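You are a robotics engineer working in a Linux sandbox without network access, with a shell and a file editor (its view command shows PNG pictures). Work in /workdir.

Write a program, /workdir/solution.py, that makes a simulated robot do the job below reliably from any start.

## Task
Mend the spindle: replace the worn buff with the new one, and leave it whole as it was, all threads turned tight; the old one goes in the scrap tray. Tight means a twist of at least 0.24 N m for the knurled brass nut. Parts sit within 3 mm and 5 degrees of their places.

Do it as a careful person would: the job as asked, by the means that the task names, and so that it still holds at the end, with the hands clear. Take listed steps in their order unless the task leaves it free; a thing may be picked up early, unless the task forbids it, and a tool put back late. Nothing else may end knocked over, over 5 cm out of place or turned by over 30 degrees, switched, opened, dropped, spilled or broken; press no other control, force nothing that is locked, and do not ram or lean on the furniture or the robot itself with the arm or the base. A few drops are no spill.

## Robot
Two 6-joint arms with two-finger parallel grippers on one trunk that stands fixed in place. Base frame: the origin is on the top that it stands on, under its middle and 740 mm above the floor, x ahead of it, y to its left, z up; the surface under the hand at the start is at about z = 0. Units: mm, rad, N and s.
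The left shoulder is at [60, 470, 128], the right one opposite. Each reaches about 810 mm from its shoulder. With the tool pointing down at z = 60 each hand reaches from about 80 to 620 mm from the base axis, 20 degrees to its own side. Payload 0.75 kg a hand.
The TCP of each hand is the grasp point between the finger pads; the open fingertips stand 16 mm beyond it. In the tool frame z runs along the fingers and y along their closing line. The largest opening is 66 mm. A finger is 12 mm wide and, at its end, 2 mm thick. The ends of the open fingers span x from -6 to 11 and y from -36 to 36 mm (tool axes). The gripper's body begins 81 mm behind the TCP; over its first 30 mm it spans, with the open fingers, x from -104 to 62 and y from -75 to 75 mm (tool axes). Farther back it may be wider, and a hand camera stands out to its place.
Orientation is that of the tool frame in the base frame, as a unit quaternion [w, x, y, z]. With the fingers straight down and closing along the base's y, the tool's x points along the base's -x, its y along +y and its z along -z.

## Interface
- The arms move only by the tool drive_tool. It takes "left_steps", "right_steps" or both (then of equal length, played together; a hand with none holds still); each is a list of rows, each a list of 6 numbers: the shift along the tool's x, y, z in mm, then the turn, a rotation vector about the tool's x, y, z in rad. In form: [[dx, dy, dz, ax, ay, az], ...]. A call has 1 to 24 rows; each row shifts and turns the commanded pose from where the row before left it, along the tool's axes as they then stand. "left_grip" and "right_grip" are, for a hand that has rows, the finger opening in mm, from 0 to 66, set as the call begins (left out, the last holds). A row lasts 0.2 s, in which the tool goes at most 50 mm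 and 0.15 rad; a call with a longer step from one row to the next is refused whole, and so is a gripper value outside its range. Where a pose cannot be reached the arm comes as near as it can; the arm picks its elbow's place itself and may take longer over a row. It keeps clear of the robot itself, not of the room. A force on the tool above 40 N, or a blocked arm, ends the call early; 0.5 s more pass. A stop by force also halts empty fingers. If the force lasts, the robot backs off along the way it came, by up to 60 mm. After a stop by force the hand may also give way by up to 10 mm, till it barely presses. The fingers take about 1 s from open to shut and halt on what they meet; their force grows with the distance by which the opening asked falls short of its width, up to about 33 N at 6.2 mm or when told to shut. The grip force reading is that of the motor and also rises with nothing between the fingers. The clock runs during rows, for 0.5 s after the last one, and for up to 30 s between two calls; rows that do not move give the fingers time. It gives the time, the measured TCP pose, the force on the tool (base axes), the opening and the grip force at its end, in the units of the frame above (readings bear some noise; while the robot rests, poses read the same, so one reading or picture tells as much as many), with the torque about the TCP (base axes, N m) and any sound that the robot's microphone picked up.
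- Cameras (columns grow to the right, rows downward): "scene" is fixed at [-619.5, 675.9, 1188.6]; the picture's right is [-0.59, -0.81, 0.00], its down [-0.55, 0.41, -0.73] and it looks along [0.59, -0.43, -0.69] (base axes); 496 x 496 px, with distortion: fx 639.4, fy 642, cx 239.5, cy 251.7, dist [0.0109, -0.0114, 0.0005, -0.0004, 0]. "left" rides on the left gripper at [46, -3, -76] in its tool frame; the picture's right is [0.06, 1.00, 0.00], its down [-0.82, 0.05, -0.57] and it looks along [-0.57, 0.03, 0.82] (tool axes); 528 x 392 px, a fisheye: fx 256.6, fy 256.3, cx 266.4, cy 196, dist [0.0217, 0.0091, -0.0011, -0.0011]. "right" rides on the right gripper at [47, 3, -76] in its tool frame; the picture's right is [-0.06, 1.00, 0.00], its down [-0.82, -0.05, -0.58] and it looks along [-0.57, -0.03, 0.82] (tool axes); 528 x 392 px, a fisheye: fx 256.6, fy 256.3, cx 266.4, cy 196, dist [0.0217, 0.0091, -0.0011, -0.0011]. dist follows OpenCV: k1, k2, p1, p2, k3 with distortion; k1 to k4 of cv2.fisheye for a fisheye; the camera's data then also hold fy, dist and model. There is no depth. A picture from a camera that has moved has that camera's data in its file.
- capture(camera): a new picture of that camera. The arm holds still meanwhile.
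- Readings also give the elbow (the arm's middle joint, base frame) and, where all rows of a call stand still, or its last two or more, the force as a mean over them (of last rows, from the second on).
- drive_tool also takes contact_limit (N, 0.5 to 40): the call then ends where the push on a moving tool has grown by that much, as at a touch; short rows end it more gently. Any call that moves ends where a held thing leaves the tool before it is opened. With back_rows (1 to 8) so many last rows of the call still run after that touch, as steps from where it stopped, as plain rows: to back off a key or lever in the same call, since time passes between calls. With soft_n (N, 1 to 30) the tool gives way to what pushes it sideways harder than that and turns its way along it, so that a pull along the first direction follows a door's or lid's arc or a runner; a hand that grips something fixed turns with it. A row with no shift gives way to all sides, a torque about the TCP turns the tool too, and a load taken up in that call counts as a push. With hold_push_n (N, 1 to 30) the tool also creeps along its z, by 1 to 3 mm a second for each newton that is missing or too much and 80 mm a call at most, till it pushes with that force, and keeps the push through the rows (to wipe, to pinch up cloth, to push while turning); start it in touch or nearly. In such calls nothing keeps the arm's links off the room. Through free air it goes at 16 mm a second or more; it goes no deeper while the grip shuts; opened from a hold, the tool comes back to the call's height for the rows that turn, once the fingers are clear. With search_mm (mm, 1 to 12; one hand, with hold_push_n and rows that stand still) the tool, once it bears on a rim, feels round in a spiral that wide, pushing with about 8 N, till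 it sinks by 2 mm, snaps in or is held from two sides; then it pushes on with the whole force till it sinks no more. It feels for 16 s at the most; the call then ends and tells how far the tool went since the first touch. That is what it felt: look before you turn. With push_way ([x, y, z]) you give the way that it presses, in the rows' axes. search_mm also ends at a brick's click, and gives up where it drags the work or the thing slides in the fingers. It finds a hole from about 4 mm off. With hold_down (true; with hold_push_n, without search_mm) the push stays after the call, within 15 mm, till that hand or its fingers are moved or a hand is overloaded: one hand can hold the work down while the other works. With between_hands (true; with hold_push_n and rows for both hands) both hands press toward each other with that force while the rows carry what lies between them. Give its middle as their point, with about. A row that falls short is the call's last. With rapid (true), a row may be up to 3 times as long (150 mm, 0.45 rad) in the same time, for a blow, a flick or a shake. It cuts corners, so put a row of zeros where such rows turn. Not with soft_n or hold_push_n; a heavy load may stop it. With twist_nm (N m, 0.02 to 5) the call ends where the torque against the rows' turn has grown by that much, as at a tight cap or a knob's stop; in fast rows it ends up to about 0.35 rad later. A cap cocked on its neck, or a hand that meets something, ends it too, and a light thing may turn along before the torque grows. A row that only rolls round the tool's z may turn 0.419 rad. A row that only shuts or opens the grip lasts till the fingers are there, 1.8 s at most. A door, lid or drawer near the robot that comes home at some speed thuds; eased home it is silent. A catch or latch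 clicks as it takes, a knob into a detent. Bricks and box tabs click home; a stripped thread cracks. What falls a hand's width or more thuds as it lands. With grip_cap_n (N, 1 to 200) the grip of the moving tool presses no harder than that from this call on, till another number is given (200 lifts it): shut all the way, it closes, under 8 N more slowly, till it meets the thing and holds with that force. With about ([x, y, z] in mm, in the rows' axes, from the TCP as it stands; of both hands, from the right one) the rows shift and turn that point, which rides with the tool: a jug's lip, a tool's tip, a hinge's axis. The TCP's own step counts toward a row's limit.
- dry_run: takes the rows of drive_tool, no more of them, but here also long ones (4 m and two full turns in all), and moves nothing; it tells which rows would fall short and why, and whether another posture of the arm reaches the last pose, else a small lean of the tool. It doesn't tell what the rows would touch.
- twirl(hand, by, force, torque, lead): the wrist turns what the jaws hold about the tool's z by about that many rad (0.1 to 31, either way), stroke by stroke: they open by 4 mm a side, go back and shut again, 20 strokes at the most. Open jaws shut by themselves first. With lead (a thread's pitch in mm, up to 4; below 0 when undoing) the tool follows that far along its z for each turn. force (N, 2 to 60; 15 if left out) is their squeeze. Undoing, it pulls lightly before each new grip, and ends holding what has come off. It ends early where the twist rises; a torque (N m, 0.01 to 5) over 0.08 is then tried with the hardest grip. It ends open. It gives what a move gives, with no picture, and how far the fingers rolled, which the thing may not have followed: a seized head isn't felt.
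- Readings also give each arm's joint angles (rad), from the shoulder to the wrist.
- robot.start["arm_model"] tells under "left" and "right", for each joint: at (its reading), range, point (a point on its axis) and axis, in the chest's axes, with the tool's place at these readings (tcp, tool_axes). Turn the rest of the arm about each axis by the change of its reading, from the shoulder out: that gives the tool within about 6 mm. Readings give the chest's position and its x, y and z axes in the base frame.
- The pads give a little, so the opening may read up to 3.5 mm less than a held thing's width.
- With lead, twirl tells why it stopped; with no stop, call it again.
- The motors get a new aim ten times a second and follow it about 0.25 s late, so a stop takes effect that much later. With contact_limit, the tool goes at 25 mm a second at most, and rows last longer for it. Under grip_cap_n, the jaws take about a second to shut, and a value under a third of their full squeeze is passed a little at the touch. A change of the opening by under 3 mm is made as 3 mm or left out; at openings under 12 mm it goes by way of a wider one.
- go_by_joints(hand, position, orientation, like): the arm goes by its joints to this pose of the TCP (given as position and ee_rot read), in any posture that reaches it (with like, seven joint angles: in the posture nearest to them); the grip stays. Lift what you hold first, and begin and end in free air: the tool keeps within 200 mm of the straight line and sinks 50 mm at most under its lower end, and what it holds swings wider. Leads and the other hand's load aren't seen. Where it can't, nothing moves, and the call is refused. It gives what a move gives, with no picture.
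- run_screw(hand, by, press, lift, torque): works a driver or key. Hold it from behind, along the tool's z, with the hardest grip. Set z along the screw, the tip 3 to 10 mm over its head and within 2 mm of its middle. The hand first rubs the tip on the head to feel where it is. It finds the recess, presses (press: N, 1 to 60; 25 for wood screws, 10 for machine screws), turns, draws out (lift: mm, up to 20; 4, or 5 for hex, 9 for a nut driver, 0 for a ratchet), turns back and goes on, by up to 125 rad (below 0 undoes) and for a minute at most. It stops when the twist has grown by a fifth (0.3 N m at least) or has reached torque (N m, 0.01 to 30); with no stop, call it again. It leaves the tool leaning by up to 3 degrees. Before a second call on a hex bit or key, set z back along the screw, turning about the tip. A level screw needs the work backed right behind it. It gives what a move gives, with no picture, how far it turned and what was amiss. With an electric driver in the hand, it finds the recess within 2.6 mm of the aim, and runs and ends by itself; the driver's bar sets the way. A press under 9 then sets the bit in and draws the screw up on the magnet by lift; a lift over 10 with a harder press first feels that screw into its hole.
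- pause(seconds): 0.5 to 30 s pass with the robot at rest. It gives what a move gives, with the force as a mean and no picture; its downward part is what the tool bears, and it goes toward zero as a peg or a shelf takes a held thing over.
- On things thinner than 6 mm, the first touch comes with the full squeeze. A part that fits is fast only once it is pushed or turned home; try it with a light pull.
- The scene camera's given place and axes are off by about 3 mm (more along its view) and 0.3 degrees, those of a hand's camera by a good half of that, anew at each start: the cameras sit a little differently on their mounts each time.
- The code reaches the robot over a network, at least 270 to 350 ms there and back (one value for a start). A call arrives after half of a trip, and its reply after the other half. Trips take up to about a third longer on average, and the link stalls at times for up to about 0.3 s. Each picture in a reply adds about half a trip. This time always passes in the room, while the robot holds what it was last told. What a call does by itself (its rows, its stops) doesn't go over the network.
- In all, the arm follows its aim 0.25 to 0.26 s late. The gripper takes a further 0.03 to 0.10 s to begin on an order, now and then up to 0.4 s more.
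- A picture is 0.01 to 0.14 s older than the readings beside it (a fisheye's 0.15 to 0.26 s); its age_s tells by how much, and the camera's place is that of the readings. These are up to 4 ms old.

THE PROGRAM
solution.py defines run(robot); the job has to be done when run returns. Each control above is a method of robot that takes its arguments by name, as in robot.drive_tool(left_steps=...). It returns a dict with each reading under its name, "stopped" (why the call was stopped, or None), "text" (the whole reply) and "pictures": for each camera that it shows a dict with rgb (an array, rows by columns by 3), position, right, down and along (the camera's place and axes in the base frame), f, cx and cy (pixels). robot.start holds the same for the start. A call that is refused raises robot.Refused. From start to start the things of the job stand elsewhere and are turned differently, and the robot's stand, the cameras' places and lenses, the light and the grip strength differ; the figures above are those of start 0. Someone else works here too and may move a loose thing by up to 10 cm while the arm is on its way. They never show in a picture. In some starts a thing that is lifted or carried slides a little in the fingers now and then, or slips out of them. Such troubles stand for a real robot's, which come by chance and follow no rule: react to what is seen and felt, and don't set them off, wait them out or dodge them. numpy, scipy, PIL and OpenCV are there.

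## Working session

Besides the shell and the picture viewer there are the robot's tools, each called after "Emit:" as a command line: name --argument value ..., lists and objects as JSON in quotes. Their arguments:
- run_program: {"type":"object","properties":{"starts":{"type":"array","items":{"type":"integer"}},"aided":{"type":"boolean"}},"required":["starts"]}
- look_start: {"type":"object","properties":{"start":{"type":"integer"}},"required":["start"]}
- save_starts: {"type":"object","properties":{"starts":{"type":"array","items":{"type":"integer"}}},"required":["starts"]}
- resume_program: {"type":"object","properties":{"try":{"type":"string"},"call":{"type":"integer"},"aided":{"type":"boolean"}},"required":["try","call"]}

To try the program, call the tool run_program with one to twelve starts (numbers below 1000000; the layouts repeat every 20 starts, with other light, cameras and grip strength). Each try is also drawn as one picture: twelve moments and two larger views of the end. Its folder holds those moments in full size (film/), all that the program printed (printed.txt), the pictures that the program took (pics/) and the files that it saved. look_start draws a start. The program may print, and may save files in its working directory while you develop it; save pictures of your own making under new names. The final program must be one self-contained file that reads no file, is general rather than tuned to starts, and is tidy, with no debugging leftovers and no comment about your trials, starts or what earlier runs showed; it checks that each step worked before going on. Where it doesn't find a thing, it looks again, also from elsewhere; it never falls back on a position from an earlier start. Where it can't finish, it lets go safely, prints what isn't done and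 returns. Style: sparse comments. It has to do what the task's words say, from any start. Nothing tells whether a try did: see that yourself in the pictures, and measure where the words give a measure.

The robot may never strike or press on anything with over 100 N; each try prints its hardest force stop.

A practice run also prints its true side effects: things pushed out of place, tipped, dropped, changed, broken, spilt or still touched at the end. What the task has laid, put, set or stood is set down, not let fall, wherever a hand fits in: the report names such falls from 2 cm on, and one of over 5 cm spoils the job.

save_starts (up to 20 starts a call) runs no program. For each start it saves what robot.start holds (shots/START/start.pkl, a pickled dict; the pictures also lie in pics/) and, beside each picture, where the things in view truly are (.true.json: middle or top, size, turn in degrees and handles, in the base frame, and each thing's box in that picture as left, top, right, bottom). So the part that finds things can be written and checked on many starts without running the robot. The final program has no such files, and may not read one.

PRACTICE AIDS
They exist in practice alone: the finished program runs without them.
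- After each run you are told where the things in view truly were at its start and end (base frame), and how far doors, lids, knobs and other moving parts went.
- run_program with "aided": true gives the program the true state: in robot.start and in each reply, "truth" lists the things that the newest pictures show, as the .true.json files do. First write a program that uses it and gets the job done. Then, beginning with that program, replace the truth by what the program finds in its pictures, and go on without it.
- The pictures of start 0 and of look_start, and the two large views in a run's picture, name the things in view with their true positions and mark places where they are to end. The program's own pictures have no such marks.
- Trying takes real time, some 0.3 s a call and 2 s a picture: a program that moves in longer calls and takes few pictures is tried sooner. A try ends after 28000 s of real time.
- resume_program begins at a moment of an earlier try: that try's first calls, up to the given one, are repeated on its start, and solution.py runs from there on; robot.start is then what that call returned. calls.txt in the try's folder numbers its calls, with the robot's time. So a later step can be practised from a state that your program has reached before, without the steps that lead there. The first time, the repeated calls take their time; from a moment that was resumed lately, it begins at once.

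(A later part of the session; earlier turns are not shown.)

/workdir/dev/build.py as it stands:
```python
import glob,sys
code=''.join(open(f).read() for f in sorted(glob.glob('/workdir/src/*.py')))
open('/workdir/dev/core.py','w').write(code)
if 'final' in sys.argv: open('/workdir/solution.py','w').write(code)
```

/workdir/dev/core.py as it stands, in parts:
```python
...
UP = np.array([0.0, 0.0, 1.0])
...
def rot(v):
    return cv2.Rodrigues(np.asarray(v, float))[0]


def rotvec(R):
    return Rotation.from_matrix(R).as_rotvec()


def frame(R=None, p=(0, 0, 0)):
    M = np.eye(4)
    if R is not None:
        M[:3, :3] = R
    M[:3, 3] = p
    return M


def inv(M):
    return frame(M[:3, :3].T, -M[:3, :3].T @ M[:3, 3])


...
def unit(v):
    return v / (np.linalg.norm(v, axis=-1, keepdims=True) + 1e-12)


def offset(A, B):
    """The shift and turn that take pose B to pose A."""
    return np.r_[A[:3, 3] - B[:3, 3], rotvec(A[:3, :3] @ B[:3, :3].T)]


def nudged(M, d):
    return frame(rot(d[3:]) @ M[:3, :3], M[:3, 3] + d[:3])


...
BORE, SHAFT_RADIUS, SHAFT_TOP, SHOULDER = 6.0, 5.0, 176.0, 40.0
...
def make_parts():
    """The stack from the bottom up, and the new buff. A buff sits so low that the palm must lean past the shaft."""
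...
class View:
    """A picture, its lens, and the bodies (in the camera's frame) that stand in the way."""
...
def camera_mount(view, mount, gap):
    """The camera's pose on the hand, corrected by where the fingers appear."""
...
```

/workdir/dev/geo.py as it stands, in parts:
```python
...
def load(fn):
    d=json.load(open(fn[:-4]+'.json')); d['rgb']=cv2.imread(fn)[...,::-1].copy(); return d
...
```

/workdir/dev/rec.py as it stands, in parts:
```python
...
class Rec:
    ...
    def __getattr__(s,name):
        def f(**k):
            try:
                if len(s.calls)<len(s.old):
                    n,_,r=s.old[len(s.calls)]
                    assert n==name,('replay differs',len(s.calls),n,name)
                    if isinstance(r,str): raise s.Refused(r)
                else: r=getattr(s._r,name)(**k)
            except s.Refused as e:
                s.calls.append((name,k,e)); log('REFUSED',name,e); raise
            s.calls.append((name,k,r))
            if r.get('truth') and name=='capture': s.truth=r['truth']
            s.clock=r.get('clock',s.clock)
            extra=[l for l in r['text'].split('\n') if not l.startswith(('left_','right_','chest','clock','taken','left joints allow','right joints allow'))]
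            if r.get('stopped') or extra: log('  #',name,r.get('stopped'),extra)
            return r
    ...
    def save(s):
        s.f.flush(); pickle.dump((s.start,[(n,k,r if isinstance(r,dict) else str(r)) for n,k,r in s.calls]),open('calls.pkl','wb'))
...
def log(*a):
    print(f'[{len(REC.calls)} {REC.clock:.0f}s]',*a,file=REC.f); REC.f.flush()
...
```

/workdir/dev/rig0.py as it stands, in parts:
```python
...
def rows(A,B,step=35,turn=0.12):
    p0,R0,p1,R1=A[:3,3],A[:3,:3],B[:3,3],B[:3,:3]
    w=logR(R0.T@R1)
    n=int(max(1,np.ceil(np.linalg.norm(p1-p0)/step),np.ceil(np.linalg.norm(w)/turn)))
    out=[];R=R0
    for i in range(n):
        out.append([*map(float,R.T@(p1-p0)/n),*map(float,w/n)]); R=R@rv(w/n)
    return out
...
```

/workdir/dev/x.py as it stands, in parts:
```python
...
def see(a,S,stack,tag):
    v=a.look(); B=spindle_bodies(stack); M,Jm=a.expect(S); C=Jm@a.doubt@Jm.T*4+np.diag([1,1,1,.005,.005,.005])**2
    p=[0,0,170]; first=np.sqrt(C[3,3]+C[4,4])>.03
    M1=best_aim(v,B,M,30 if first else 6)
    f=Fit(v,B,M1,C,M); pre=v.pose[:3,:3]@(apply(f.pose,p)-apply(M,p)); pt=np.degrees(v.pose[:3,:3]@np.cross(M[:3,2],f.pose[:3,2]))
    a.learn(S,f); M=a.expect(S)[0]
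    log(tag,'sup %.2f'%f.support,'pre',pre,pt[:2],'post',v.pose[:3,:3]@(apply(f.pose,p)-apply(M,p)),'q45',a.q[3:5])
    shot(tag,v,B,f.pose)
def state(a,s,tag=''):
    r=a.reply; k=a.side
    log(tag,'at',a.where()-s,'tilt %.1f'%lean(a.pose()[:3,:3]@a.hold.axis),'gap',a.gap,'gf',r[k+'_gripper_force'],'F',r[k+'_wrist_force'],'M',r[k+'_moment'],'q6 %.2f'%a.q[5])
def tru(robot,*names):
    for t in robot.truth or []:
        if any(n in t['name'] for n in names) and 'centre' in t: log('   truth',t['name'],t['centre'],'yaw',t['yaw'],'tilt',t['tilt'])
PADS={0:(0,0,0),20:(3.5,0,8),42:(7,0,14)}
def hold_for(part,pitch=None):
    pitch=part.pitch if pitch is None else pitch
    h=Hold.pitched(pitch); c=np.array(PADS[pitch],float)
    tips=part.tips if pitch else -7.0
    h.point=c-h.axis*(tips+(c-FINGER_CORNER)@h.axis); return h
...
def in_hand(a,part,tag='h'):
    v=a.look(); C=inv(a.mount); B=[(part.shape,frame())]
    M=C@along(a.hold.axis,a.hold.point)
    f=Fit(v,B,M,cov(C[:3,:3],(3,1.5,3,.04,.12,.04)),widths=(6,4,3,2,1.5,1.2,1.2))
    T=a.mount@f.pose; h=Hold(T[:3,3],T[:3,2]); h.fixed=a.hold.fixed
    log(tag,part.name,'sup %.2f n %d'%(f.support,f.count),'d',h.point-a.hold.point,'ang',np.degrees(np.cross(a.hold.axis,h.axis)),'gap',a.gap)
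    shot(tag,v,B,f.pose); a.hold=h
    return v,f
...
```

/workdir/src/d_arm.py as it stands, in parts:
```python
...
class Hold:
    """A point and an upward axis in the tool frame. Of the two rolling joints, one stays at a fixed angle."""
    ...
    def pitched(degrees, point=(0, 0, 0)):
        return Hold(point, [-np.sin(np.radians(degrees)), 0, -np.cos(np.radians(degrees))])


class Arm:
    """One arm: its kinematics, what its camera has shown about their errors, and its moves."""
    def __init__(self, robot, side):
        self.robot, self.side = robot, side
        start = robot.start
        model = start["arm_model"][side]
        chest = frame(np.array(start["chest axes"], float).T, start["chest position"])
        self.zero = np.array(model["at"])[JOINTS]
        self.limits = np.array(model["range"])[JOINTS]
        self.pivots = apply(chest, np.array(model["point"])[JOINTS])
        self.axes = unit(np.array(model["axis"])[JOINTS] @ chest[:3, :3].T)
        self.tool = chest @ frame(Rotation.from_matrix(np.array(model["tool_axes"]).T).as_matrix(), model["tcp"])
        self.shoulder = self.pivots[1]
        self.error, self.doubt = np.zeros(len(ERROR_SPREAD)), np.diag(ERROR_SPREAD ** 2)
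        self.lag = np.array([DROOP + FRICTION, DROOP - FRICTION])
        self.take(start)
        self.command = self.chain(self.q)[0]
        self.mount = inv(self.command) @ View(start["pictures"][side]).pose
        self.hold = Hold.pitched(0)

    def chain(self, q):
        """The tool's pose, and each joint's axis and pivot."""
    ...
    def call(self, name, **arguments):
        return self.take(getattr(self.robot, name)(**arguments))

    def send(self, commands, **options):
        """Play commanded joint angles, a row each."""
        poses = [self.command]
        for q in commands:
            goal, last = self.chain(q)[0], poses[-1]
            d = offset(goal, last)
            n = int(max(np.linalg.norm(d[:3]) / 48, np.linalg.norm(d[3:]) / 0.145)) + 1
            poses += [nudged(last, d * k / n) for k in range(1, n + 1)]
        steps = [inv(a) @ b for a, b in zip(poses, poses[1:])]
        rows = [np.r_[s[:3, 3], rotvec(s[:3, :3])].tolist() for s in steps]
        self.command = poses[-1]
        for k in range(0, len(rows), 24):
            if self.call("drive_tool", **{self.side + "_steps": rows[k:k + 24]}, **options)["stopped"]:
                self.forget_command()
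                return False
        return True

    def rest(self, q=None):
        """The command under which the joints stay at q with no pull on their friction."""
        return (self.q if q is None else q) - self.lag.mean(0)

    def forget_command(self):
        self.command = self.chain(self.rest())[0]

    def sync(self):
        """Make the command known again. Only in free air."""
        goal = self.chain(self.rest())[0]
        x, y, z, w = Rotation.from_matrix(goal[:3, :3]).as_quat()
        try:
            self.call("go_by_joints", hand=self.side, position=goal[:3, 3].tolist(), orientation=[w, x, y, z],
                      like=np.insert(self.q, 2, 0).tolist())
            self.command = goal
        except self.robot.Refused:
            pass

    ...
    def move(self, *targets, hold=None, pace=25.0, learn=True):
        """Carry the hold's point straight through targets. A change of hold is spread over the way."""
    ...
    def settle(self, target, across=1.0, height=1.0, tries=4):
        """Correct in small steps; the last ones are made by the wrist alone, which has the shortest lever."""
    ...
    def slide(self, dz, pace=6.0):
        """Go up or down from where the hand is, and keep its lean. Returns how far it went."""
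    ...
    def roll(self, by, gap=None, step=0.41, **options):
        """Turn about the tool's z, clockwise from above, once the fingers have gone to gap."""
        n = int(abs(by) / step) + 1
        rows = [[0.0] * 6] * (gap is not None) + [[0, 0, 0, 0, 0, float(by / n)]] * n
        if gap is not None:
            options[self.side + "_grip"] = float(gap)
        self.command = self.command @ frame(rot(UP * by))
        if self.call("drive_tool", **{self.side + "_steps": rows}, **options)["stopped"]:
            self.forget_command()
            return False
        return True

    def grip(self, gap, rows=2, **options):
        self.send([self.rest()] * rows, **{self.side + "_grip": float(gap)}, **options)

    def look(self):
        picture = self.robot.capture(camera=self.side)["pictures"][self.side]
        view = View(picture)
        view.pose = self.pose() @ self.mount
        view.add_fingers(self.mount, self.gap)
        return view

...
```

```bash
cd /workdir; d=$(ls -d runs/* | tail -1); echo $d; cat $d/trace.txt | cut -c1-170 | sed 's/ gf [0-9.]*//; s/ M \[.*//'
```

```text
runs/008_start1
[4 6s] v sup 0.87 pre [-0.08  4.98  0.56] [-0.45 -1.72] post [-0.01  0.05 -0.04] q45 [0.   1.56]
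[6 10s] v sup 0.87 pre [ 0.98 -0.58  0.63] [-0.03 -0.2 ] post [-0.05 -0.05  0.11] q45 [-0.03  1.2 ]
[8 13s] v sup 0.79 pre [-0.97 -0.16  0.9 ] [ 0.59 -0.25] post [-0.25 -0.49  0.06] q45 [0.   0.48]
[10 16s] v sup 0.85 pre [ 0.07 -0.15  0.22] [-0.08  0.02] post [ 0.04 -0.06  0.1 ] q45 [-0.04  1.15]
[11 19s]   # drive_tool None ['right hand out of reach, approached as far as the arm can: row 6 (row 6: the arm would meet the other arm; short by 8.0 mm and 0.017 rad)']
[12 19s] v sup 0.83 pre [-0.45 -0.19 -0.76] [ 0.14 -0.12] post [-0.2  -0.06 -0.06] q45 [-0.03  1.71]
[17 31s] at nut at [ 19.04 -17.62 191.28] tilt 4.0 gap 50.1 F [-7.5, -31.2, 10.2]
[21 42s] stroke at [  0.32   0.87 160.14] tilt 2.4 gap 30.0 F [4.0, 7.2, -2.2]
[25 49s]   # drive_tool None ['right hand out of reach, approached as far as the arm can: row 2 (row 2: joint 6 at its end (1 is at the shoulder); short by 2.0 mm and 0.1
[25 49s] stroke at [ -2.46  -3.78 159.27] tilt 0.8 gap 29.7 F [4.2, 6.6, 6.1]
[26 50s]   # drive_tool None ['right hand out of reach, approached as far as the arm can: row 2 (row 2: joint 6 at its end (1 is at the shoulder); short by 1.0 mm and 0.2
[27 52s]   # drive_tool None ['right hand out of reach, approached as far as the arm can: row 1 (row 1: joint 6 at its end (1 is at the shoulder); short by 1.0 mm and 0.1
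[29 55s]   # drive_tool None ['right hand out of reach, approached as far as the arm can: row 2 (row 2: joint 6 at its end (1 is at the shoulder); short by 1.0 mm and 0.4
[29 55s] stroke at [ -3.13  -4.19 154.9 ] tilt 0.3 gap 46.8 F [3.1, 7.3, 4.1]
[30 56s]   # drive_tool None ['right hand out of reach, approached as far as the arm can: row 2 (row 2: joint 6 at its end (1 is at the shoulder); short by 1.0 mm and 0.2
[31 57s]   # drive_tool None ['right hand out of reach, approached as far as the arm can: row 1 (row 1: joint 6 at its end (1 is at the shoulder); short by 3.0 mm and 0.1
[33 62s]   # drive_tool None ['right hand out of reach, approached as far as the arm can: row 2 (row 2: joint 6 at its end (1 is at the shoulder); short by 1.0 mm and 0.4
[33 62s] stroke at [ -3.5   -4.13 153.28] tilt 0.6 gap 46.8 F [2.0, 1.6, -0.4]
[34 62s]   # drive_tool None ['right hand out of reach, approached as far as the arm can: row 1 (row 1: joint 6 at its end (1 is at the shoulder); short by 3.0 mm and 0.1
[34 62s] pull 0.1 at [ -3.5   -4.13 153.38] tilt 0.6 gap 46.8 F [4.1, 3.4, -0.1]
[35 62s]    truth knurled brass nut [260.0, 0.0, 172.0] yaw -98.0 tilt 0
[36 64s]   # drive_tool None ['right hand out of reach, approached as far as the arm can: row 1 (row 1: joint 6 at its end (1 is at the shoulder); short by 7.0 mm and 0.0
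[37 66s]   # drive_tool None ['right hand out of reach, approached as far as the arm can: row 2 (row 2: joint 6 at its end (1 is at the shoulder); short by 1.0 mm and 0.2
[40 73s]   # drive_tool None ['right hand out of reach, approached as far as the arm can: row 2 (row 2: joint 6 at its end (1 is at the shoulder); short by 1.0 mm and 0.1
[40 73s] stroke at [ -3.05  -4.54 170.01] tilt 0.6 gap 35.0 F [2.0, -3.0, 7.4]
[41 74s]   # drive_tool None ['right hand out of reach, approached as far as the arm can: row 1 (row 1: joint 6 at its end (1 is at the shoulder); short by 2.0 mm and 0.1
[41 74s] pull -0.0 at [ -2.94  -4.54 170.  ] tilt 0.6 gap 35.0 F [0.5, -3.8, 4.5]
[42 74s]    truth knurled brass nut [260.0, 0.0, 172.0] yaw -82.0 tilt 0
[43 75s]   # drive_tool None ['right hand out of reach, approached as far as the arm can: row 1 (row 1: joint 6 at its end (1 is at the shoulder); short by 5.0 mm and 0.0
[44 77s]   # drive_tool None ['right hand out of reach, approached as far as the arm can: row 2 (row 2: joint 6 at its end (1 is at the shoulder); short by 1.0 mm and 0.2
[47 83s]   # drive_tool None ['right hand out of reach, approached as far as the arm can: row 2 (row 2: joint 6 at its end (1 is at the shoulder); short by 1.0 mm and 0.1
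[47 83s] stroke at [  1.17   2.07 161.45] tilt 0.6 gap 30.5 F [2.6, 1.4, 3.7]
[48 84s]   # drive_tool None ['right hand out of reach, approached as far as the arm can: row 1 (row 1: joint 6 at its end (1 is at the shoulder); short by 1.0 mm and 0.1
[48 84s] pull 0.0 at [  1.17   2.07 161.45] tilt 0.6 gap 30.5 F [2.6, -1.6, 1.6]
[49 84s]    truth knurled brass nut [260.0, 0.0, 172.0] yaw -54.0 tilt 0
[50 86s]   # drive_tool None ['right hand out of reach, approached as far as the arm can: row 1 (row 1: joint 6 at its end (1 is at the shoulder); short by 6.0 mm and 0.0
[51 88s]   # drive_tool None ['right hand out of reach, approached as far as the arm can: row 2 (row 2: joint 6 at its end (1 is at the shoulder); short by 1.0 mm and 0.2
[52 90s]   # drive_tool None ['right hand out of reach, approached as far as the arm can: row 7 (row 7: the arm would meet the other arm; short by 6.0 mm and 0.017 rad)']
[53 92s]   # drive_tool None ['right hand out of reach, approached as far as the arm can: row 8 (row 8: the arm would meet the other arm; short by 10.0 mm and 0.017 rad)'
[54 94s]   # drive_tool None ['right hand out of reach, approached as far as the arm can: row 2 (row 2: joint 6 at its end (1 is at the shoulder); short by 1.0 mm and 0.1
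[54 94s] stroke at [ -0.5   -0.48 159.56] tilt 1.0 gap 30.2 F [-0.6, -3.2, 0.9]
[55 95s]   # drive_tool None ['right hand out of reach, approached as far as the arm can: row 1 (row 1: joint 6 at its end (1 is at the shoulder); short by 2.0 mm and 0.1
[55 95s] pull 0.1 at [ -0.53  -0.47 159.67] tilt 1.1 gap 30.2 F [-2.2, -4.4, 0.7]
[56 95s]    truth knurled brass nut [260.0, 0.0, 172.0] yaw -49.0 tilt 0
[57 97s]   # drive_tool None ['right hand out of reach, approached as far as the arm can: row 1 (row 1: joint 6 at its end (1 is at the shoulder); short by 6.0 mm and 0.0
[58 98s]   # drive_tool None ['right hand out of reach, approached as far as the arm can: row 2 (row 2: joint 6 at its end (1 is at the shoulder); short by 1.0 mm and 0.2
[59 100s]   # drive_tool None ['right hand out of reach, approached as far as the arm can: row 2 (row 2: the arm would meet the other arm; short by 11.0 mm and 0.14 rad)'
[60 101s]   # drive_tool None ['right hand out of reach, approached as far as the arm can: row 1 (row 1: the arm would meet the other arm; short by 12.0 mm and 0.052 rad)
[61 102s]   # drive_tool None ['right hand out of reach, approached as far as the arm can: row 2 (row 2: the arm would meet the other arm; short by 1.0 mm and 0.279 rad)'
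[61 102s] stroke at [  0.37   0.89 159.83] tilt 0.9 gap 31.1 F [1.0, -2.3, 0.1]
[62 103s]   # drive_tool None ['right hand out of reach, approached as far as the arm can: row 1 (row 1: joint 6 at its end (1 is at the shoulder); short by 2.0 mm and 0.
[62 103s] pull 0.0 at [  0.37   0.9  159.83] tilt 0.9 gap 31.1 F [0.8, -2.1, -0.2]
[63 103s]    truth knurled brass nut [260.0, 0.0, 172.0] yaw -45.0 tilt 0
[64 105s]   # drive_tool None ['right hand out of reach, approached as far as the arm can: row 1 (row 1: joint 6 at its end (1 is at the shoulder); short by 4.0 mm and 0.
[65 107s]   # drive_tool None ['right hand out of reach, approached as far as the arm can: row 2 (row 2: joint 6 at its end (1 is at the shoulder); short by 1.0 mm and 0.
[66 108s]   # drive_tool None ['right hand out of reach, approached as far as the arm can: row 3 (row 3: the arm would meet the other arm; short by 7.0 mm and 0.017 rad)'
[67 109s]   # drive_tool None ['right hand out of reach, approached as far as the arm can: row 2 (row 2: the arm would meet the other arm; short by 0.0 mm and 0.052 rad)'
[68 111s]   # drive_tool None ['right hand out of reach, approached as far as the arm can: row 3 (row 3: joint 6 at its end (1 is at the shoulder); short by 1.0 mm and 0.
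[68 111s] stroke at [ -0.29  -0.13 169.33] tilt 1.1 gap 35.0 F [0.6, 4.0, 0.4]
[69 112s]   # drive_tool None ['right hand out of reach, approached as far as the arm can: row 1 (row 1: joint 6 at its end (1 is at the shoulder); short by 1.0 mm and 0.
[69 112s] pull -0.0 at [ -0.29  -0.14 169.32] tilt 1.1 gap 35.0 F [2.4, 6.3, 2.3]
[70 112s]    truth knurled brass nut [260.0, 0.0, 172.0] yaw -24.0 tilt 0
[71 114s]   # drive_tool None ['right hand out of reach, approached as far as the arm can: row 1 (row 1: joint 6 at its end (1 is at the shoulder); short by 6.0 mm and 0.
[72 115s]   # drive_tool None ['right hand out of reach, approached as far as the arm can: row 2 (row 2: joint 6 at its end (1 is at the shoulder); short by 1.0 mm and 0.
[73 116s]   # drive_tool None ['right hand out of reach, approached as far as the arm can: row 2 (row 2: the arm would meet the other arm; short by 1.0 mm and 0.052 rad)'
[75 120s]   # drive_tool None ['right hand out of reach, approached as far as the arm can: row 2 (row 2: the arm would meet the other arm; short by 0.0 mm and 0.401 rad)'
[75 120s] stroke at [  0.79   1.15 167.24] tilt 1.0 gap 33.3 F [3.4, 8.5, 3.2]
[76 121s]   # drive_tool None ['right hand out of reach, approached as far as the arm can: row 2 (row 2: joint 6 at its end (1 is at the shoulder); short by 2.0 mm and 0.
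[76 121s] pull -0.0 at [  0.74   1.36 167.22] tilt 1.2 gap 33.3 F [1.3, 2.4, -0.6]
[77 121s]    truth knurled brass nut [260.0, 0.0, 172.0] yaw -16.0 tilt 0
[78 123s]   # drive_tool None ['right hand out of reach, approached as far as the arm can: row 1 (row 1: joint 6 at its end (1 is at the shoulder); short by 8.0 mm and 0.
[79 124s]   # drive_tool None ['right hand out of reach, approached as far as the arm can: row 2 (row 2: the arm would meet the other arm; short by 4.0 mm and 0.0 rad)']
[80 125s]   # drive_tool None ['right hand out of reach, approached as far as the arm can: row 1 (row 1: the arm would meet the other arm; short by 3.0 mm and 0.052 rad)'
[81 128s]   # drive_tool None ['right hand out of reach, approached as far as the arm can: row 8 (row 8: the arm would meet the other arm; short by 0.0 mm and 0.052 rad)'
[82 128s] h nut sup 0.96 n 97 d [-2.3  -0.37  2.52] ang [ 0.84 -0.91 -0.  ] gap 32.8
[83 130s]   # drive_tool None ['right hand out of reach, approached as far as the arm can: row 5 (row 5: joint 6 at its end (1 is at the shoulder); short by 1.0 mm and 0.
[84 136s]   # drive_tool None ['right hand out of reach, approached as far as the arm can: row 24 (row 24: the arm would meet the other arm; short by 13.0 mm and 0.07 rad
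[85 137s]   # drive_tool None ['right hand out of reach, approached as far as the arm can: row 4 (row 4: the arm would meet the other arm; short by 4.0 mm and 0.017 rad)'
[86 138s]   # drive_tool None ['right hand out of reach, approached as far as the arm can: row 1 (row 1: the arm would meet the other arm; short by 5.0 mm and 0.14 rad)']
[87 140s]   # drive_tool None ['right hand out of reach, approached as far as the arm can: row 4 (row 4: the arm would meet the other arm; short by 21.0 mm and 0.052 rad)
[88 141s]   # drive_tool stopped in row 3 (right hand): the force on the tool passed its limit at 57 N (the readings are from after the stop); the commanded pose is now t
[88 141s] down at [-169.91  110.59  162.86] tilt 3.3 gap 31.9 F [0.5, -4.5, -0.3]
[89 143s]   # drive_tool None ['stops so far: 1, the hardest at 57 N']
[90 144s]   # drive_tool None ['right hand out of reach, approached as far as the arm can: row 2 (row 2: the arm would meet the other arm; short by 0.0 mm and 0.052 rad)'
[91 144s] t nut sup 0.32 n 114 d [ -5.86 -20.35  -0.23] z -0.2 tilt 0.2
[91 144s]    truth knurled brass nut [260.0, 0.0, 172.0] yaw -104.0 tilt 0
[92 150s]   # drive_tool None ['stops so far: 1, the hardest at 57 N']
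[93 151s]   # drive_tool None ['right hand out of reach, approached as far as the arm can: row 1 (row 1: the arm would meet the other arm; short by 7.0 mm and 0.035 rad)'
[94 157s]   # drive_tool None ['stops so far: 1, the hardest at 57 N']
[95 159s]   # drive_tool None ['stops so far: 1, the hardest at 57 N']
[96 162s]   # drive_tool stopped in row 10 (right hand): the force on the tool passed its limit at 40 N (the readings are from after the stop) (hand on the other arm); th
[97 162s] s sup 0.67 pre [ 0.18 -0.17 -0.64] [0.72 0.01] post [ 0.13 -0.17 -0.1 ] q45 [0.18 1.93]
[98 164s]   # drive_tool stopped in row 4 (left hand): the arm was blocked (arm near the other arm); the commanded pose is now the measured one ['the right wrist leant on
[99 164s] s sup 0.78 pre [ 0.19 -0.66  1.11] [ 0.58 -0.05] post [ 0.14 -0.37  0.54] q45 [0.16 1.91]
[100 166s]   # drive_tool stopped in row 1 (left hand): the arm was blocked (hand on the other arm); the commanded pose is now the measured one ['stops so far: 4, the har
[101 172s]   # drive_tool None ['the right wrist leant on something, up to 5 N', 'stops so far: 4, the hardest at 57 N']
[102 174s]   # drive_tool stopped in row 7 (right hand): the force on the tool passed its limit at 40 N (the readings are from after the stop) (hand on the other arm); th
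[103 176s]   # drive_tool None ['stops so far: 5, the hardest at 57 N']
[103 176s] at flange at [-10.02  11.07  -1.98] tilt 3.0 gap 58.5 F [4.3, 19.7, -3.3]
[104 177s]   # drive_tool None ['stops so far: 5, the hardest at 57 N']
[104 177s] shut at [ 0.17  8.34 -2.32] tilt 5.1 gap 38.6 F [4.9, 7.0, -2.3]
[105 179s]   # drive_tool stopped in row 4 (right hand): the force on the tool passed its limit at 54 N (the readings are from after the stop) (hand on the other arm); th
[105 179s]   lift at [  0.66   8.63 147.05] tilt 4.3 gap 47.0 F [1.1, 3.3, 1.5]
[106 181s]   # drive_tool None ['stops so far: 6, the hardest at 57 N']
[106 181s]   lift at [ -4.4   -4.18 161.45] tilt 4.6 gap 40.6 F [3.7, 13.7, -7.8]
[107 181s] h flange sup 0.30 n 198 d [-1.05 -2.11  2.9 ] ang [ -1.73 -12.3    0.63] gap 40.6
[107 181s]    truth clamping flange [260.0, 0.0, 155.0] yaw 73.0 tilt 0
[108 184s]   # drive_tool None ['right hand out of reach, approached as far as the arm can: row 4 (row 4: the arm would meet the other arm; short by 6.0 mm and 0.017 rad)
[109 186s]   # drive_tool stopped in row 6 (right hand): the arm was blocked (hand on the other arm); the commanded pose is now the measured one ['stops so far: 7, the ha
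[110 191s]   # drive_tool None ['stops so far: 7, the hardest at 57 N']
[111 197s]   # drive_tool None ['stops so far: 7, the hardest at 57 N']
[112 201s]   # drive_tool None ['stops so far: 7, the hardest at 57 N']
[112 201s] down at [ 7.38  5.2  -8.91] tilt 1.1 gap 38.9 F [5.2, 4.8, -0.1]
[113 203s]   # drive_tool None ['stops so far: 7, the hardest at 57 N']
[114 206s]   # drive_tool None ['stops so far: 7, the hardest at 57 N']
[115 206s] t flange sup 0.02 n 215 d [-0.61 13.29 -0.28] z -0.3 tilt 0.0
[115 206s]    truth clamping flange [260.0, 0.0, 155.0] yaw 73.0 tilt 0
[116 209s]   # drive_tool None ['stops so far: 7, the hardest at 57 N']
[117 213s]   # drive_tool None ['stops so far: 7, the hardest at 57 N']
[118 215s]   # drive_tool None ['stops so far: 7, the hardest at 57 N']
< truncated lines 123-242 >
...  1.04]
[205 393s]   # drive_tool None ['stops so far: 33, the hardest at 58 N']
[206 393s] v sup 0.16 pre [ 3.42  0.28 -2.29] [0.68 0.15] post [ 0.69  0.39 -0.05] q45 [-0.14  0.32]
[207 396s]   # drive_tool None ['stops so far: 33, the hardest at 58 N']
[208 396s] v sup 0.00 pre [0. 0. 0.] [0. 0.] post [0. 0. 0.] q45 [-0.1   0.44]
[209 400s]   # drive_tool None ['stops so far: 33, the hardest at 58 N']
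[210 405s]   # drive_tool None ["left hand out of reach, approached as far as the arm can: row 22 (row 22: the arm can't take that pose from this posture; short by 19.0 m
[211 407s]   # drive_tool None ['stops so far: 33, the hardest at 58 N']
[212 408s]   # drive_tool None ["left hand out of reach, approached as far as the arm can: row 1 (row 1: the arm can't take that pose from this posture; short by 29.0 mm 
[213 408s] t new buff sup 0.00 n 0 d [-0.  0. -0.] z -0.0 tilt 0.0
[214 413s]   # drive_tool None ['stops so far: 33, the hardest at 58 N']
[215 413s] t new buff sup 0.84 n 253 d [-2.42 -3.46  4.48] z 4.5 tilt 0.5
[216 416s]   # drive_tool None ['stops so far: 33, the hardest at 58 N']
[217 418s]   # drive_tool None ['stops so far: 33, the hardest at 58 N']
[218 420s]   # drive_tool None ['stops so far: 33, the hardest at 58 N']
[218 420s] at at [ 7.94 -6.43  5.89] tilt 1.3 gap 61.9 F [-0.5, 2.4, 0.7]
[219 422s]   # drive_tool None ['stops so far: 33, the hardest at 58 N']
[220 425s]   # drive_tool None ['stops so far: 33, the hardest at 58 N']
[221 425s] h new buff sup 0.25 n 252 d [-1.02  0.81  0.62] ang [ 0.04 -1.37 -0.04] gap 30.5
[222 428s]   # drive_tool None ['stops so far: 33, the hardest at 58 N']
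[223 432s]   # drive_tool None ['stops so far: 33, the hardest at 58 N']
[224 432s] h new buff sup 0.29 n 249 d [-0.76 -0.03 -0.9 ] ang [ 0.03 -2.35 -0.03] gap 30.5
[225 435s]   # drive_tool None ['stops so far: 33, the hardest at 58 N']
[226 437s]   # drive_tool None ['stops so far: 33, the hardest at 58 N']
[227 439s]   # drive_tool None ['stops so far: 33, the hardest at 58 N']
[228 441s]   # drive_tool None ['stops so far: 33, the hardest at 58 N']
[229 443s]   # drive_tool None ['stops so far: 33, the hardest at 58 N']
[230 446s]   # drive_tool None ['stops so far: 33, the hardest at 58 N']
[230 446s] hover at [  5.29  -1.58 189.42] tilt 0.8 gap 30.2 F [-0.9, 1.3, 0.5]
[231 448s]   # drive_tool None ['stops so far: 33, the hardest at 58 N']
[231 448s] slid at [  8.24  -5.55 189.97] tilt 2.0 gap 29.7 F [-2.0, 1.1, 3.6]
[232 448s]    truth buff [264.0, 8.0, 195.0] yaw -24.0 tilt 3
[232 448s]    truth worn buff [260.0, 0.0, 56.0] yaw -89.0 tilt 0
[233 451s]   # drive_tool None ['stops so far: 33, the hardest at 58 N']
[234 454s]   # drive_tool None ['stops so far: 33, the hardest at 58 N']
[235 456s]   # drive_tool None ['stops so far: 33, the hardest at 58 N']
[236 458s]   # drive_tool stopped in row 4 (left hand): the held thing left the tool; the commanded pose is now the measured one ['stops so far: 33, the hardest at 58 N',
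[237 460s]   # drive_tool None ['stops so far: 33, the hardest at 58 N']
[238 462s]   # drive_tool None ['stops so far: 33, the hardest at 58 N']
[239 464s]   # drive_tool None ['stops so far: 33, the hardest at 58 N']
[239 464s] hover at [ -0.26  -0.81 185.41] tilt 0.7 gap 0.0 F [-1.3, 0.5, 3.0]
[240 466s]   # drive_tool None ['stops so far: 33, the hardest at 58 N']
[240 466s] slid at [  1.1   -3.91 185.08] tilt 2.6 gap 0.0 F [-0.9, 3.1, 6.7]
[241 466s]    truth buff [256.0, 25.0, 194.0] yaw 12.0 tilt 0
[241 466s]    truth worn buff [260.0, 0.0, 56.0] yaw -89.0 tilt 0
[242 469s]   # drive_tool None ['stops so far: 33, the hardest at 58 N']
[243 471s]   # drive_tool None ['heard: thud', 'stops so far: 33, the hardest at 58 N']
[244 473s]   # drive_tool None ['stops so far: 33, the hardest at 58 N']
[245 475s]   # drive_tool None ['stops so far: 33, the hardest at 58 N']
[246 477s]   # drive_tool None ['stops so far: 33, the hardest at 58 N']
[247 479s]   # drive_tool None ['stops so far: 33, the hardest at 58 N']
[248 481s]   # drive_tool None ['stops so far: 33, the hardest at 58 N']
[248 481s] hover at [ -3.43  -0.44 178.22] tilt 0.4 gap 0.0 F [0.0, -0.3, 0.3]
[249 484s]   # drive_tool None ['stops so far: 33, the hardest at 58 N']
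[249 484s] slid at [ -2.94   1.61 157.76] tilt 1.2 gap 0.0 F [-1.4, 0.2, -2.5]
[250 486s]   # drive_tool None ['stops so far: 33, the hardest at 58 N']
[250 486s]   sink at [ -1.51  -2.32 157.8 ] tilt 1.4 gap 0.0 F [-2.3, 4.5, 6.7]
[251 488s]   # drive_tool stopped in row 6 (left hand): the force on the tool passed its limit at 47 N (the readings are from after the stop); the commanded pose is now t
[251 488s]   sink at [ -0.81  -4.66 158.02] tilt 4.4 gap 0.0 F [-0.4, 0.9, 0.8]
[252 490s]   # drive_tool stopped in row 6 (left hand): the force on the tool passed its limit at 47 N (the readings are from after the stop); the commanded pose is now t
[252 490s]   sink at [  0.07  -6.74 158.47] tilt 6.7 gap 0.0 F [-1.7, 1.7, 3.5]
[253 492s]   # drive_tool stopped in row 6 (left hand): the force on the tool passed its limit at 47 N (the readings are from after the stop); the commanded pose is now t
[253 492s]   sink at [  0.68  -8.28 158.79] tilt 9.0 gap 0.0 F [-0.4, 2.6, 2.4]
[254 494s]   # drive_tool None ['stops so far: 36, the hardest at 58 N']
[255 496s]   # drive_tool None ['stops so far: 36, the hardest at 58 N']
[256 498s]   # drive_tool None ['stops so far: 36, the hardest at 58 N']
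[257 498s] s sup 0.34 pre [-0.89 -3.04 -0.6 ] [ 0.25 -0.53] post [-0.26 -0.27  0.17] q45 [-0.01  0.67]
[257 498s]    truth buff [230.0, 118.0, 16.0] yaw 10.0 tilt 180
[257 498s]    truth worn buff [260.0, 0.0, 56.0] yaw -89.0 tilt 0
[258 501s]   # drive_tool None ['stops so far: 36, the hardest at 58 N']
[259 505s]   # drive_tool None ['stops so far: 36, the hardest at 58 N']
[260 510s]   # drive_tool None ['stops so far: 36, the hardest at 58 N']
[261 511s]   # drive_tool None ['stops so far: 36, the hardest at 58 N']
[262 511s] t brush sup 0.00 n 429 d [-0.84  1.26 -0.01] z -0.0 tilt 0.0
[263 514s]   # drive_tool None ['stops so far: 36, the hardest at 58 N']
[264 514s] t brush sup 0.00 n 420 d [-1.06 -0.27 -0.18] z -0.2 tilt 0.0
[265 517s]   # drive_tool None ['stops so far: 36, the hardest at 58 N']
[266 519s]   # drive_tool None ['stops so far: 36, the hardest at 58 N']
[267 521s]   # drive_tool None ['stops so far: 36, the hardest at 58 N']
[267 521s] at at [-0.27  1.   -0.3 ] tilt 0.2 gap 62.2 F [-2.9, -2.5, -1.0]
[268 522s]   # drive_tool None ['stops so far: 36, the hardest at 58 N']
[269 525s]   # drive_tool None ['stops so far: 36, the hardest at 58 N']
[270 525s] h brush sup 0.02 n 317 d [-0.79 -0.68  0.21] ang [ 0.57  7.29 -0.21] gap 0.0
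[271 528s]   # drive_tool None ['stops so far: 36, the hardest at 58 N']
[272 532s]   # drive_tool None ['stops so far: 36, the hardest at 58 N']
[273 532s] h brush sup 0.13 n 313 d [ 1.07  0.55 -3.28] ang [-0.99  0.75  0.52] gap 0.0
[274 534s]   # drive_tool None ['stops so far: 36, the hardest at 58 N']
[275 536s]   # drive_tool None ['stops so far: 36, the hardest at 58 N']
[276 538s]   # drive_tool None ['stops so far: 36, the hardest at 58 N']
[277 540s]   # drive_tool None ['stops so far: 36, the hardest at 58 N']
[278 542s]   # drive_tool None ['stops so far: 36, the hardest at 58 N']
[279 544s]   # drive_tool None ['stops so far: 36, the hardest at 58 N']
[279 544s] hover at [  2.54  -0.48 174.94] tilt 0.3 gap 0.0 F [0.8, 2.1, -0.3]
[280 547s]   # drive_tool None ['stops so far: 36, the hardest at 58 N']
[280 547s] slid at [  2.36  -1.72 159.7 ] tilt 0.7 gap 0.0 F [0.2, 1.1, 0.6]
[281 549s]   # drive_tool None ['stops so far: 36, the hardest at 58 N']
[281 549s]   sink at [  2.59  -0.24 159.74] tilt 1.4 gap 0.0 F [-2.2, -6.4, 8.3]
[282 551s]   # drive_tool stopped in row 6 (right hand): the force on the tool passed its limit at 54 N (the readings are from after the stop); the commanded pose is now 
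[282 551s]   sink at [  1.86  -0.48 159.73] tilt 3.5 gap 0.0 F [-1.3, -3.4, -1.4]
[283 552s]   # drive_tool stopped in row 6 (right hand): the force on the tool passed its limit at 54 N (the readings are from after the stop); the commanded pose is now 
[283 552s]   sink at [  2.22   0.7  159.84] tilt 5.2 gap 0.0 F [-0.7, -0.6, -0.2]
[284 554s]   # drive_tool None ['stops so far: 38, the hardest at 58 N']
[285 557s]   # drive_tool None ['stops so far: 38, the hardest at 58 N']
[286 559s]   # drive_tool None ['stops so far: 38, the hardest at 58 N']
[287 559s] s sup 0.26 pre [ 0.67  0.13 -0.93] [-0.23 -0.18] post [ 0.46  0.18 -0.9 ] q45 [-0.05  1.25]
[287 559s]    truth round horsehair brush [260.0, 0.0, 88.0] yaw -89.0 tilt 0
[288 564s]   # drive_tool None ['stops so far: 38, the hardest at 58 N']
[289 565s]   # drive_tool None ['stops so far: 38, the hardest at 58 N']
[290 565s] t spacer sup 0.00 n 105 d [0. 0. 0.] z 0.0 tilt 0.0
[291 568s]   # drive_tool None ['stops so far: 38, the hardest at 58 N']
[292 568s] t spacer sup 0.00 n 105 d [0. 0. 0.] z 0.0 tilt 0.0
[293 571s]   # drive_tool None ['stops so far: 38, the hardest at 58 N']
[294 572s]   # drive_tool None ['stops so far: 38, the hardest at 58 N']
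[295 574s]   # drive_tool None ['stops so far: 38, the hardest at 58 N']
[295 574s] at at [0.75 1.39 0.16] tilt 0.1 gap 50.4 F [-0.9, -3.0, -0.2]
[296 576s]   # drive_tool None ['stops so far: 38, the hardest at 58 N']
[297 578s]   # drive_tool None ['stops so far: 38, the hardest at 58 N']
[298 578s] h spacer sup 0.08 n 37 d [-1.06  0.25 -0.5 ] ang [ 0.31  1.07 -0.11] gap 0.0
[299 582s]   # drive_tool None ['stops so far: 38, the hardest at 58 N']
[300 585s]   # drive_tool None ['stops so far: 38, the hardest at 58 N']
[301 585s] h spacer sup 0.30 n 48 d [ 6.91  0.13 -3.55] ang [ 0.7  13.26 -0.19] gap 0.0
[302 588s]   # drive_tool None ['stops so far: 38, the hardest at 58 N']
[303 590s]   # drive_tool None ['stops so far: 38, the hardest at 58 N']
[304 592s]   # drive_tool None ['stops so far: 38, the hardest at 58 N']
[305 594s]   # drive_tool None ['stops so far: 38, the hardest at 58 N']
[306 596s]   # drive_tool None ['stops so far: 38, the hardest at 58 N']
[307 598s]   # drive_tool None ['stops so far: 38, the hardest at 58 N']
[307 598s] hover at [ -0.78   1.32 180.22] tilt 0.4 gap 0.0 F [1.4, 3.8, 1.2]
[308 600s]   # drive_tool None ['stops so far: 38, the hardest at 58 N']
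[308 600s] slid at [ -2.19   1.3  174.68] tilt 1.1 gap 0.0 F [-2.1, -3.6, 5.2]
[310 603s]   # drive_tool None ['stops so far: 38, the hardest at 58 N']
[311 605s]   # drive_tool None ['stops so far: 38, the hardest at 58 N']
[312 607s]   # drive_tool None ['stops so far: 38, the hardest at 58 N']
[313 609s]   # drive_tool None ['stops so far: 38, the hardest at 58 N']
[314 610s]   # drive_tool None ['stops so far: 38, the hardest at 58 N']
[315 612s]   # drive_tool None ['stops so far: 38, the hardest at 58 N']
[316 614s]   # drive_tool None ['stops so far: 38, the hardest at 58 N']
[316 614s] hover at [ -0.38   0.55 178.62] tilt 0.1 gap 0.0 F [0.4, 2.6, 1.1]
[317 617s]   # drive_tool None ['stops so far: 38, the hardest at 58 N']
[317 617s] slid at [ -1.62   0.82 174.46] tilt 1.0 gap 0.0 F [-3.4, -5.7, 5.0]
[319 619s]   # drive_tool None ['stops so far: 38, the hardest at 58 N']
[320 621s]   # drive_tool None ['stops so far: 38, the hardest at 58 N']
[321 623s]   # drive_tool None ['stops so far: 38, the hardest at 58 N']
[322 625s]   # drive_tool None ['stops so far: 38, the hardest at 58 N']
[323 627s]   # drive_tool None ['stops so far: 38, the hardest at 58 N']
[324 629s]   # drive_tool None ['stops so far: 38, the hardest at 58 N']
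[325 631s]   # drive_tool None ['stops so far: 38, the hardest at 58 N']
[325 631s] hover at [ -0.23  -1.17 178.14] tilt 0.4 gap 0.0 F [0.1, -1.4, -0.8]
[326 633s]   # drive_tool None ['stops so far: 38, the hardest at 58 N']
[326 633s] slid at [ -1.32  -0.88 174.04] tilt 0.8 gap 0.0 F [-1.8, -2.9, 7.0]
[328 636s]   # drive_tool None ['stops so far: 38, the hardest at 58 N']
[329 638s]   # drive_tool None ['stops so far: 38, the hardest at 58 N']
[330 640s]   # drive_tool None ['stops so far: 38, the hardest at 58 N']
[331 642s]   # drive_tool None ['stops so far: 38, the hardest at 58 N']
[332 643s]   # drive_tool None ['stops so far: 38, the hardest at 58 N']
[333 645s]   # drive_tool None ['stops so far: 38, the hardest at 58 N']
[333 645s] hover at [  0.33  -0.08 179.25] tilt 0.7 gap 0.0 F [-0.1, 0.7, -0.4]
[334 648s]   # drive_tool None ['stops so far: 38, the hardest at 58 N']
[334 648s] slid at [ -0.39   0.1  174.17] tilt 1.1 gap 0.0 F [-1.0, -5.7, 6.2]
[336 651s]   # drive_tool None ['stops so far: 38, the hardest at 58 N']
[337 652s]   # drive_tool None ['stops so far: 38, the hardest at 58 N']
[338 654s]   # drive_tool None ['stops so far: 38, the hardest at 58 N']
[339 656s]   # drive_tool None ['stops so far: 38, the hardest at 58 N']
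[340 658s]   # drive_tool None ['stops so far: 38, the hardest at 58 N']
[341 660s]   # drive_tool None ['stops so far: 38, the hardest at 58 N']
[342 662s]   # drive_tool None ['stops so far: 38, the hardest at 58 N']
[342 662s] hover at [ -0.07   0.37 178.59] tilt 0.1 gap 0.0 F [2.3, 3.7, 1.7]
[343 665s]   # drive_tool None ['stops so far: 38, the hardest at 58 N']
[343 665s] slid at [ -0.    -0.71 174.17] tilt 1.0 gap 0.0 F [-3.4, -4.5, 5.2]
[345 667s]   # drive_tool None ['stops so far: 38, the hardest at 58 N']
[346 669s]   # drive_tool None ['stops so far: 38, the hardest at 58 N']
[347 671s]   # drive_tool None ['stops so far: 38, the hardest at 58 N']
[348 673s]   # drive_tool None ['stops so far: 38, the hardest at 58 N']
[349 675s]   # drive_tool None ['stops so far: 38, the hardest at 58 N']
[350 677s]   # drive_tool None ['stops so far: 38, the hardest at 58 N']
[350 677s] hover at [  0.07   0.19 178.88] tilt 0.2 gap 0.0 F [0.6, 1.8, 1.2]
[351 679s]   # drive_tool None ['stops so far: 38, the hardest at 58 N']
[351 679s] slid at [ -0.5   -0.39 174.14] tilt 1.1 gap 0.0 F [-1.5, -4.4, 6.3]
[353 682s]   # drive_tool None ['stops so far: 38, the hardest at 58 N']
[354 684s]   # drive_tool None ['stops so far: 38, the hardest at 58 N']
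[355 686s]   # drive_tool None ['stops so far: 38, the hardest at 58 N']
[355 686s] hover at [  0.01  -0.25 179.07] tilt 0.4 gap 0.0 F [-0.5, 0.4, -0.2]
[356 688s]   # drive_tool None ['stops so far: 38, the hardest at 58 N']
[356 688s] slid at [ -0.63  -0.27 174.14] tilt 1.1 gap 0.0 F [-2.3, -6.0, 4.1]
[358 691s]   # drive_tool None ['stops so far: 38, the hardest at 58 N']
[359 693s]   # drive_tool None ['stops so far: 38, the hardest at 58 N']
[360 695s]   # drive_tool None ['stops so far: 38, the hardest at 58 N']
[360 695s] hover at [ -0.1   -0.02 178.89] tilt 0.3 gap 0.0 F [0.8, 0.8, 0.1]
[361 698s]   # drive_tool None ['stops so far: 38, the hardest at 58 N']
[361 698s] slid at [ -1.45  -0.44 174.12] tilt 0.5 gap 0.0 F [-2.3, -4.3, 5.4]
[363 700s]   # drive_tool None ['stops so far: 38, the hardest at 58 N']
```

```bash
cd /workdir
python3 - <<'E'
import pickle
for s in range(20):
    st=pickle.load(open(f'/workdir/shots/{s}/start.pkl','rb')); print(s,[round(v) for v in st['left_position']],[round(v) for v in st['right_position']],end=' | ' if s%2==0 else '\n')
s=open('/workdir/src/d_arm.py').read()
a=s.index('    def send('); b=s.index('    def rest(')
s=s[:a]+'''    def play(self, rows, goal, gap=None, **options):
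        """Run rows that lead to the commanded pose goal. False if they were cut short."""
        if gap is not None:
            options[self.side + "_grip"] = float(gap)
        for k in range(0, len(rows), 24):
            reply = self.call("drive_tool", **{self.side + "_steps": rows[k:k + 24]}, **options)
            if reply["stopped"] or "out of reach" in reply["text"]:
                self.command, self.adrift = self.chain(self.q if reply["stopped"] else self.rest())[0], True
                return False
        self.command = goal
        return True

    def send(self, commands, **options):
        """Play commanded joint angles, a row each."""
        poses = [self.command]
        for q in commands:
            goal, last = self.chain(q)[0], poses[-1]
            d = offset(goal, last)
            n = int(max(np.linalg.norm(d[:3]) / 48, np.linalg.norm(d[3:]) / 0.145)) + 1
            poses += [nudged(last, d * k / n) for k in range(1, n + 1)]
        steps = [inv(a) @ b for a, b in zip(poses, poses[1:])]
        return self.play([np.r_[s[:3, 3], rotvec(s[:3, :3])].tolist() for s in steps], poses[-1], **options)

'''+s[b:]
a=s.index('    def forget_command('); b=s.index('    def sync(')
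s=s[:a]+s[b:]
s=s.replace("            self.command = goal\n        except","            self.command, self.adrift = goal, False\n        except")
s=s.replace("        self.command = self.chain(self.q)[0]\n","        self.command, self.adrift = self.chain(self.q)[0], True\n")
a=s.index('        if gap is not None:\n            options[self.side + "_grip"] = float(gap)\n        self.command = self.command @'); b=s.index('    def grip(')
s=s[:a]+'''        return self.play(rows, self.command @ frame(rot(UP * by)), gap, **options)

'''+s[b:]
s=s.replace('''    def grip(self, gap, rows=2, **options):
        self.send([self.rest()] * rows, **{self.side + "_grip": float(gap)}, **options)''','''    def grip(self, gap, **options):
        self.play([[0.0] * 6], self.command, gap, **options)''')
open('/workdir/src/d_arm.py','w').write(s)
s=open('/workdir/dev/rec.py').read()
s=s.replace("'chest','clock','taken',","'chest','clock','taken','stops so far',").replace("log('  #',name,r.get('stopped'),extra)","log('  #',name,str(r.get('stopped'))[:110],str(extra)[:150])")
open('/workdir/dev/rec.py','w').write(s)
s=open('/workdir/dev/x.py').read()
s=s.replace("tips=part.tips if pitch else -7.0","tips=part.tips").replace("PADS={0:(0,0,0)","PADS={0:(1,0,8)")
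s=s.replace("""'gap',a.gap,'gf',r[k+'_gripper_force'],'F',r[k+'_wrist_force'],'M',r[k+'_moment'],'q6 %.2f'%a.q[5])""","""'gap',a.gap,'gf',r[k+'_gripper_force'],'Fz',r[k+'_wrist_force'][2],'Mz',r[k+'_moment'][2],'q6 %.3f'%a.q[5])""")
open('/workdir/dev/x.py','w').write(s)
E
cat > solution.py <<'E'
import sys; sys.path.insert(0,'/workdir/dev')
from x import *
REPLAY=None
def run(robot):
    robot=Rec(robot,REPLAY)
    try: main(robot)
    finally: robot.save()
def main(robot):
    tr={t['name']:t for t in robot.start['truth']}
    S=frame(p=[*tr['clamping flange']['centre'][:2],0]); s=S[:3,3]
    stack,new=make_parts()
    a=Arm(robot,'left')
    a.mount=camera_mount(View(robot.start['pictures'][a.side]),a.mount,a.gap)[0]; a.sync()
    out=unit(np.r_[s[:2]-a.shoulder[:2],0])
    for back,z,pitch in [(120,280,10),(90,130,35),(60,215,20),(0,205,0)]:
        a.move(s-out*back+UP*z,hold=Hold.pitched(pitch)); see(a,S,stack,'v')
    nut=stack[-1]; a.grip(50); a.hold=hold_for(nut); z=nut.seat
    a.move(s+UP*z,pace=8); a.settle(s+UP*z,.7,1,3); state(a,s,'at nut')
    for k in range(10):
        a.roll(a.q[5]+2.8,50); a.hold=hold_for(nut); a.hold.roll=a.q[5]; a.settle(s+UP*z,1,1,2)
        if k==0:
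            a.grip(0)
            for i in range(3): a.roll(-.01); state(a,s,'  break')
        a.roll(-5.6,0); z+=1.34; state(a,s,'stroke')
        if k>=3:
            c=a.command; up=a.slide(12); state(a,s,'pull %.1f'%up); a.look(); tru(robot,'nut')
            if up>7: break
            a.slide(-1)
    stack.pop(); a.hold.roll=-2.8; a.slide(8); a.move(s+UP*195); in_hand(a,nut); a.hold.roll=2.8; a.move(s+UP*195); in_hand(a,nut); a.hold.roll=2.8
    aim=s+UP*(SHAFT_TOP+3)
    a.move(aim,pace=6); a.settle(aim,.35,1.2,5); state(a,s,'hover')
    a.slide(-20,3); state(a,s,'slid'); a.look(); tru(robot,'nut')
    for i in range(4):
        a.roll(1.4); state(a,s,'on'); a.look(); tru(robot,'nut')
    up=a.slide(12); state(a,s,'pull %.1f'%up); a.look(); tru(robot,'nut')
E
python3 dev/build.py
```

```text
0 [300, 470, 324] [299, -189, 330] | 1 [275, 90, 329] [303, -183, 329]
2 [289, 206, 329] [277, -81, 328] | 3 [285, 211, 330] [300, -470, 324]
4 [304, 182, 330] [301, -470, 324] | 5 [307, 177, 330] [300, -470, 324]
6 [263, 121, 329] [266, -113, 329] | 7 [276, 91, 329] [292, -200, 330]
8 [268, 322, 331] [300, -469, 324] | 9 [256, 135, 329] [300, -470, 324]
10 [300, 469, 324] [256, -133, 329] | 11 [261, 127, 330] [264, -116, 329]
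12 [261, 126, 329] [300, -470, 324] | 13 [289, 205, 331] [300, -470, 324]
14 [308, 177, 329] [264, -118, 329] | 15 [297, 296, 330] [300, -470, 324]
16 [262, 124, 330] [277, -82, 328] | 17 [301, 469, 325] [307, -177, 330]
18 [292, 300, 331] [300, -470, 324] | 19 [310, 283, 330] [300, -469, 324]
```

Emit:
run_program --starts '[3]' --aided true

```text
start 3: the program ran to its end; ended at 190 s after 82 calls; force stops 0; side effects: wp nut is still touched; picture: runs/009_start3/film.png
truly, at the start (base frame, mm): buff middle [171.0, 326.0, 16.0], turned -114.0 degrees; round horsehair brush middle [260.0, 100.0, 88.0], turned -90.0 degrees; spindle spacer middle [260.0, 100.0, 112.0], turned -90.0 degrees; felt burnisher middle [260.0, 100.0, 134.0], turned -90.0 degrees; clamping flange middle [260.0, 100.0, 155.0], turned -90.0 degrees; knurled brass nut middle [260.0, 100.0, 170.0], turned -90.0 degrees; worn buff middle [260.0, 100.0, 56.0], turned -90.0 degrees; scrap tray top [270.0, -230.0, 4.0], turned -90.0 degrees; leaflet middle [452.0, 461.0, 133.0], turned -105.0 degrees; scrap tray middle [270.0, -230.0, 18.0], turned -90.0 degrees
truly, at the end (base frame, mm): buff middle [171.0, 326.0, 16.0], turned -114.0 degrees; round horsehair brush middle [260.0, 100.0, 88.0], turned -90.0 degrees; spindle spacer middle [260.0, 100.0, 112.0], turned -90.0 degrees; felt burnisher middle [260.0, 100.0, 134.0], turned -128.0 degrees; clamping flange middle [260.0, 100.0, 155.0], turned -157.0 degrees; knurled brass nut middle [266.0, 99.0, 191.0], turned 38.0 degrees; worn buff middle [260.0, 100.0, 56.0], turned -90.0 degrees; scrap tray top [270.0, -230.0, 4.0], turned -90.0 degrees; scrap tray middle [270.0, -230.0, 18.0], turned -90.0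 degrees; leaflet middle [452.0, 461.0, 133.0], turned -105.0 degrees
```

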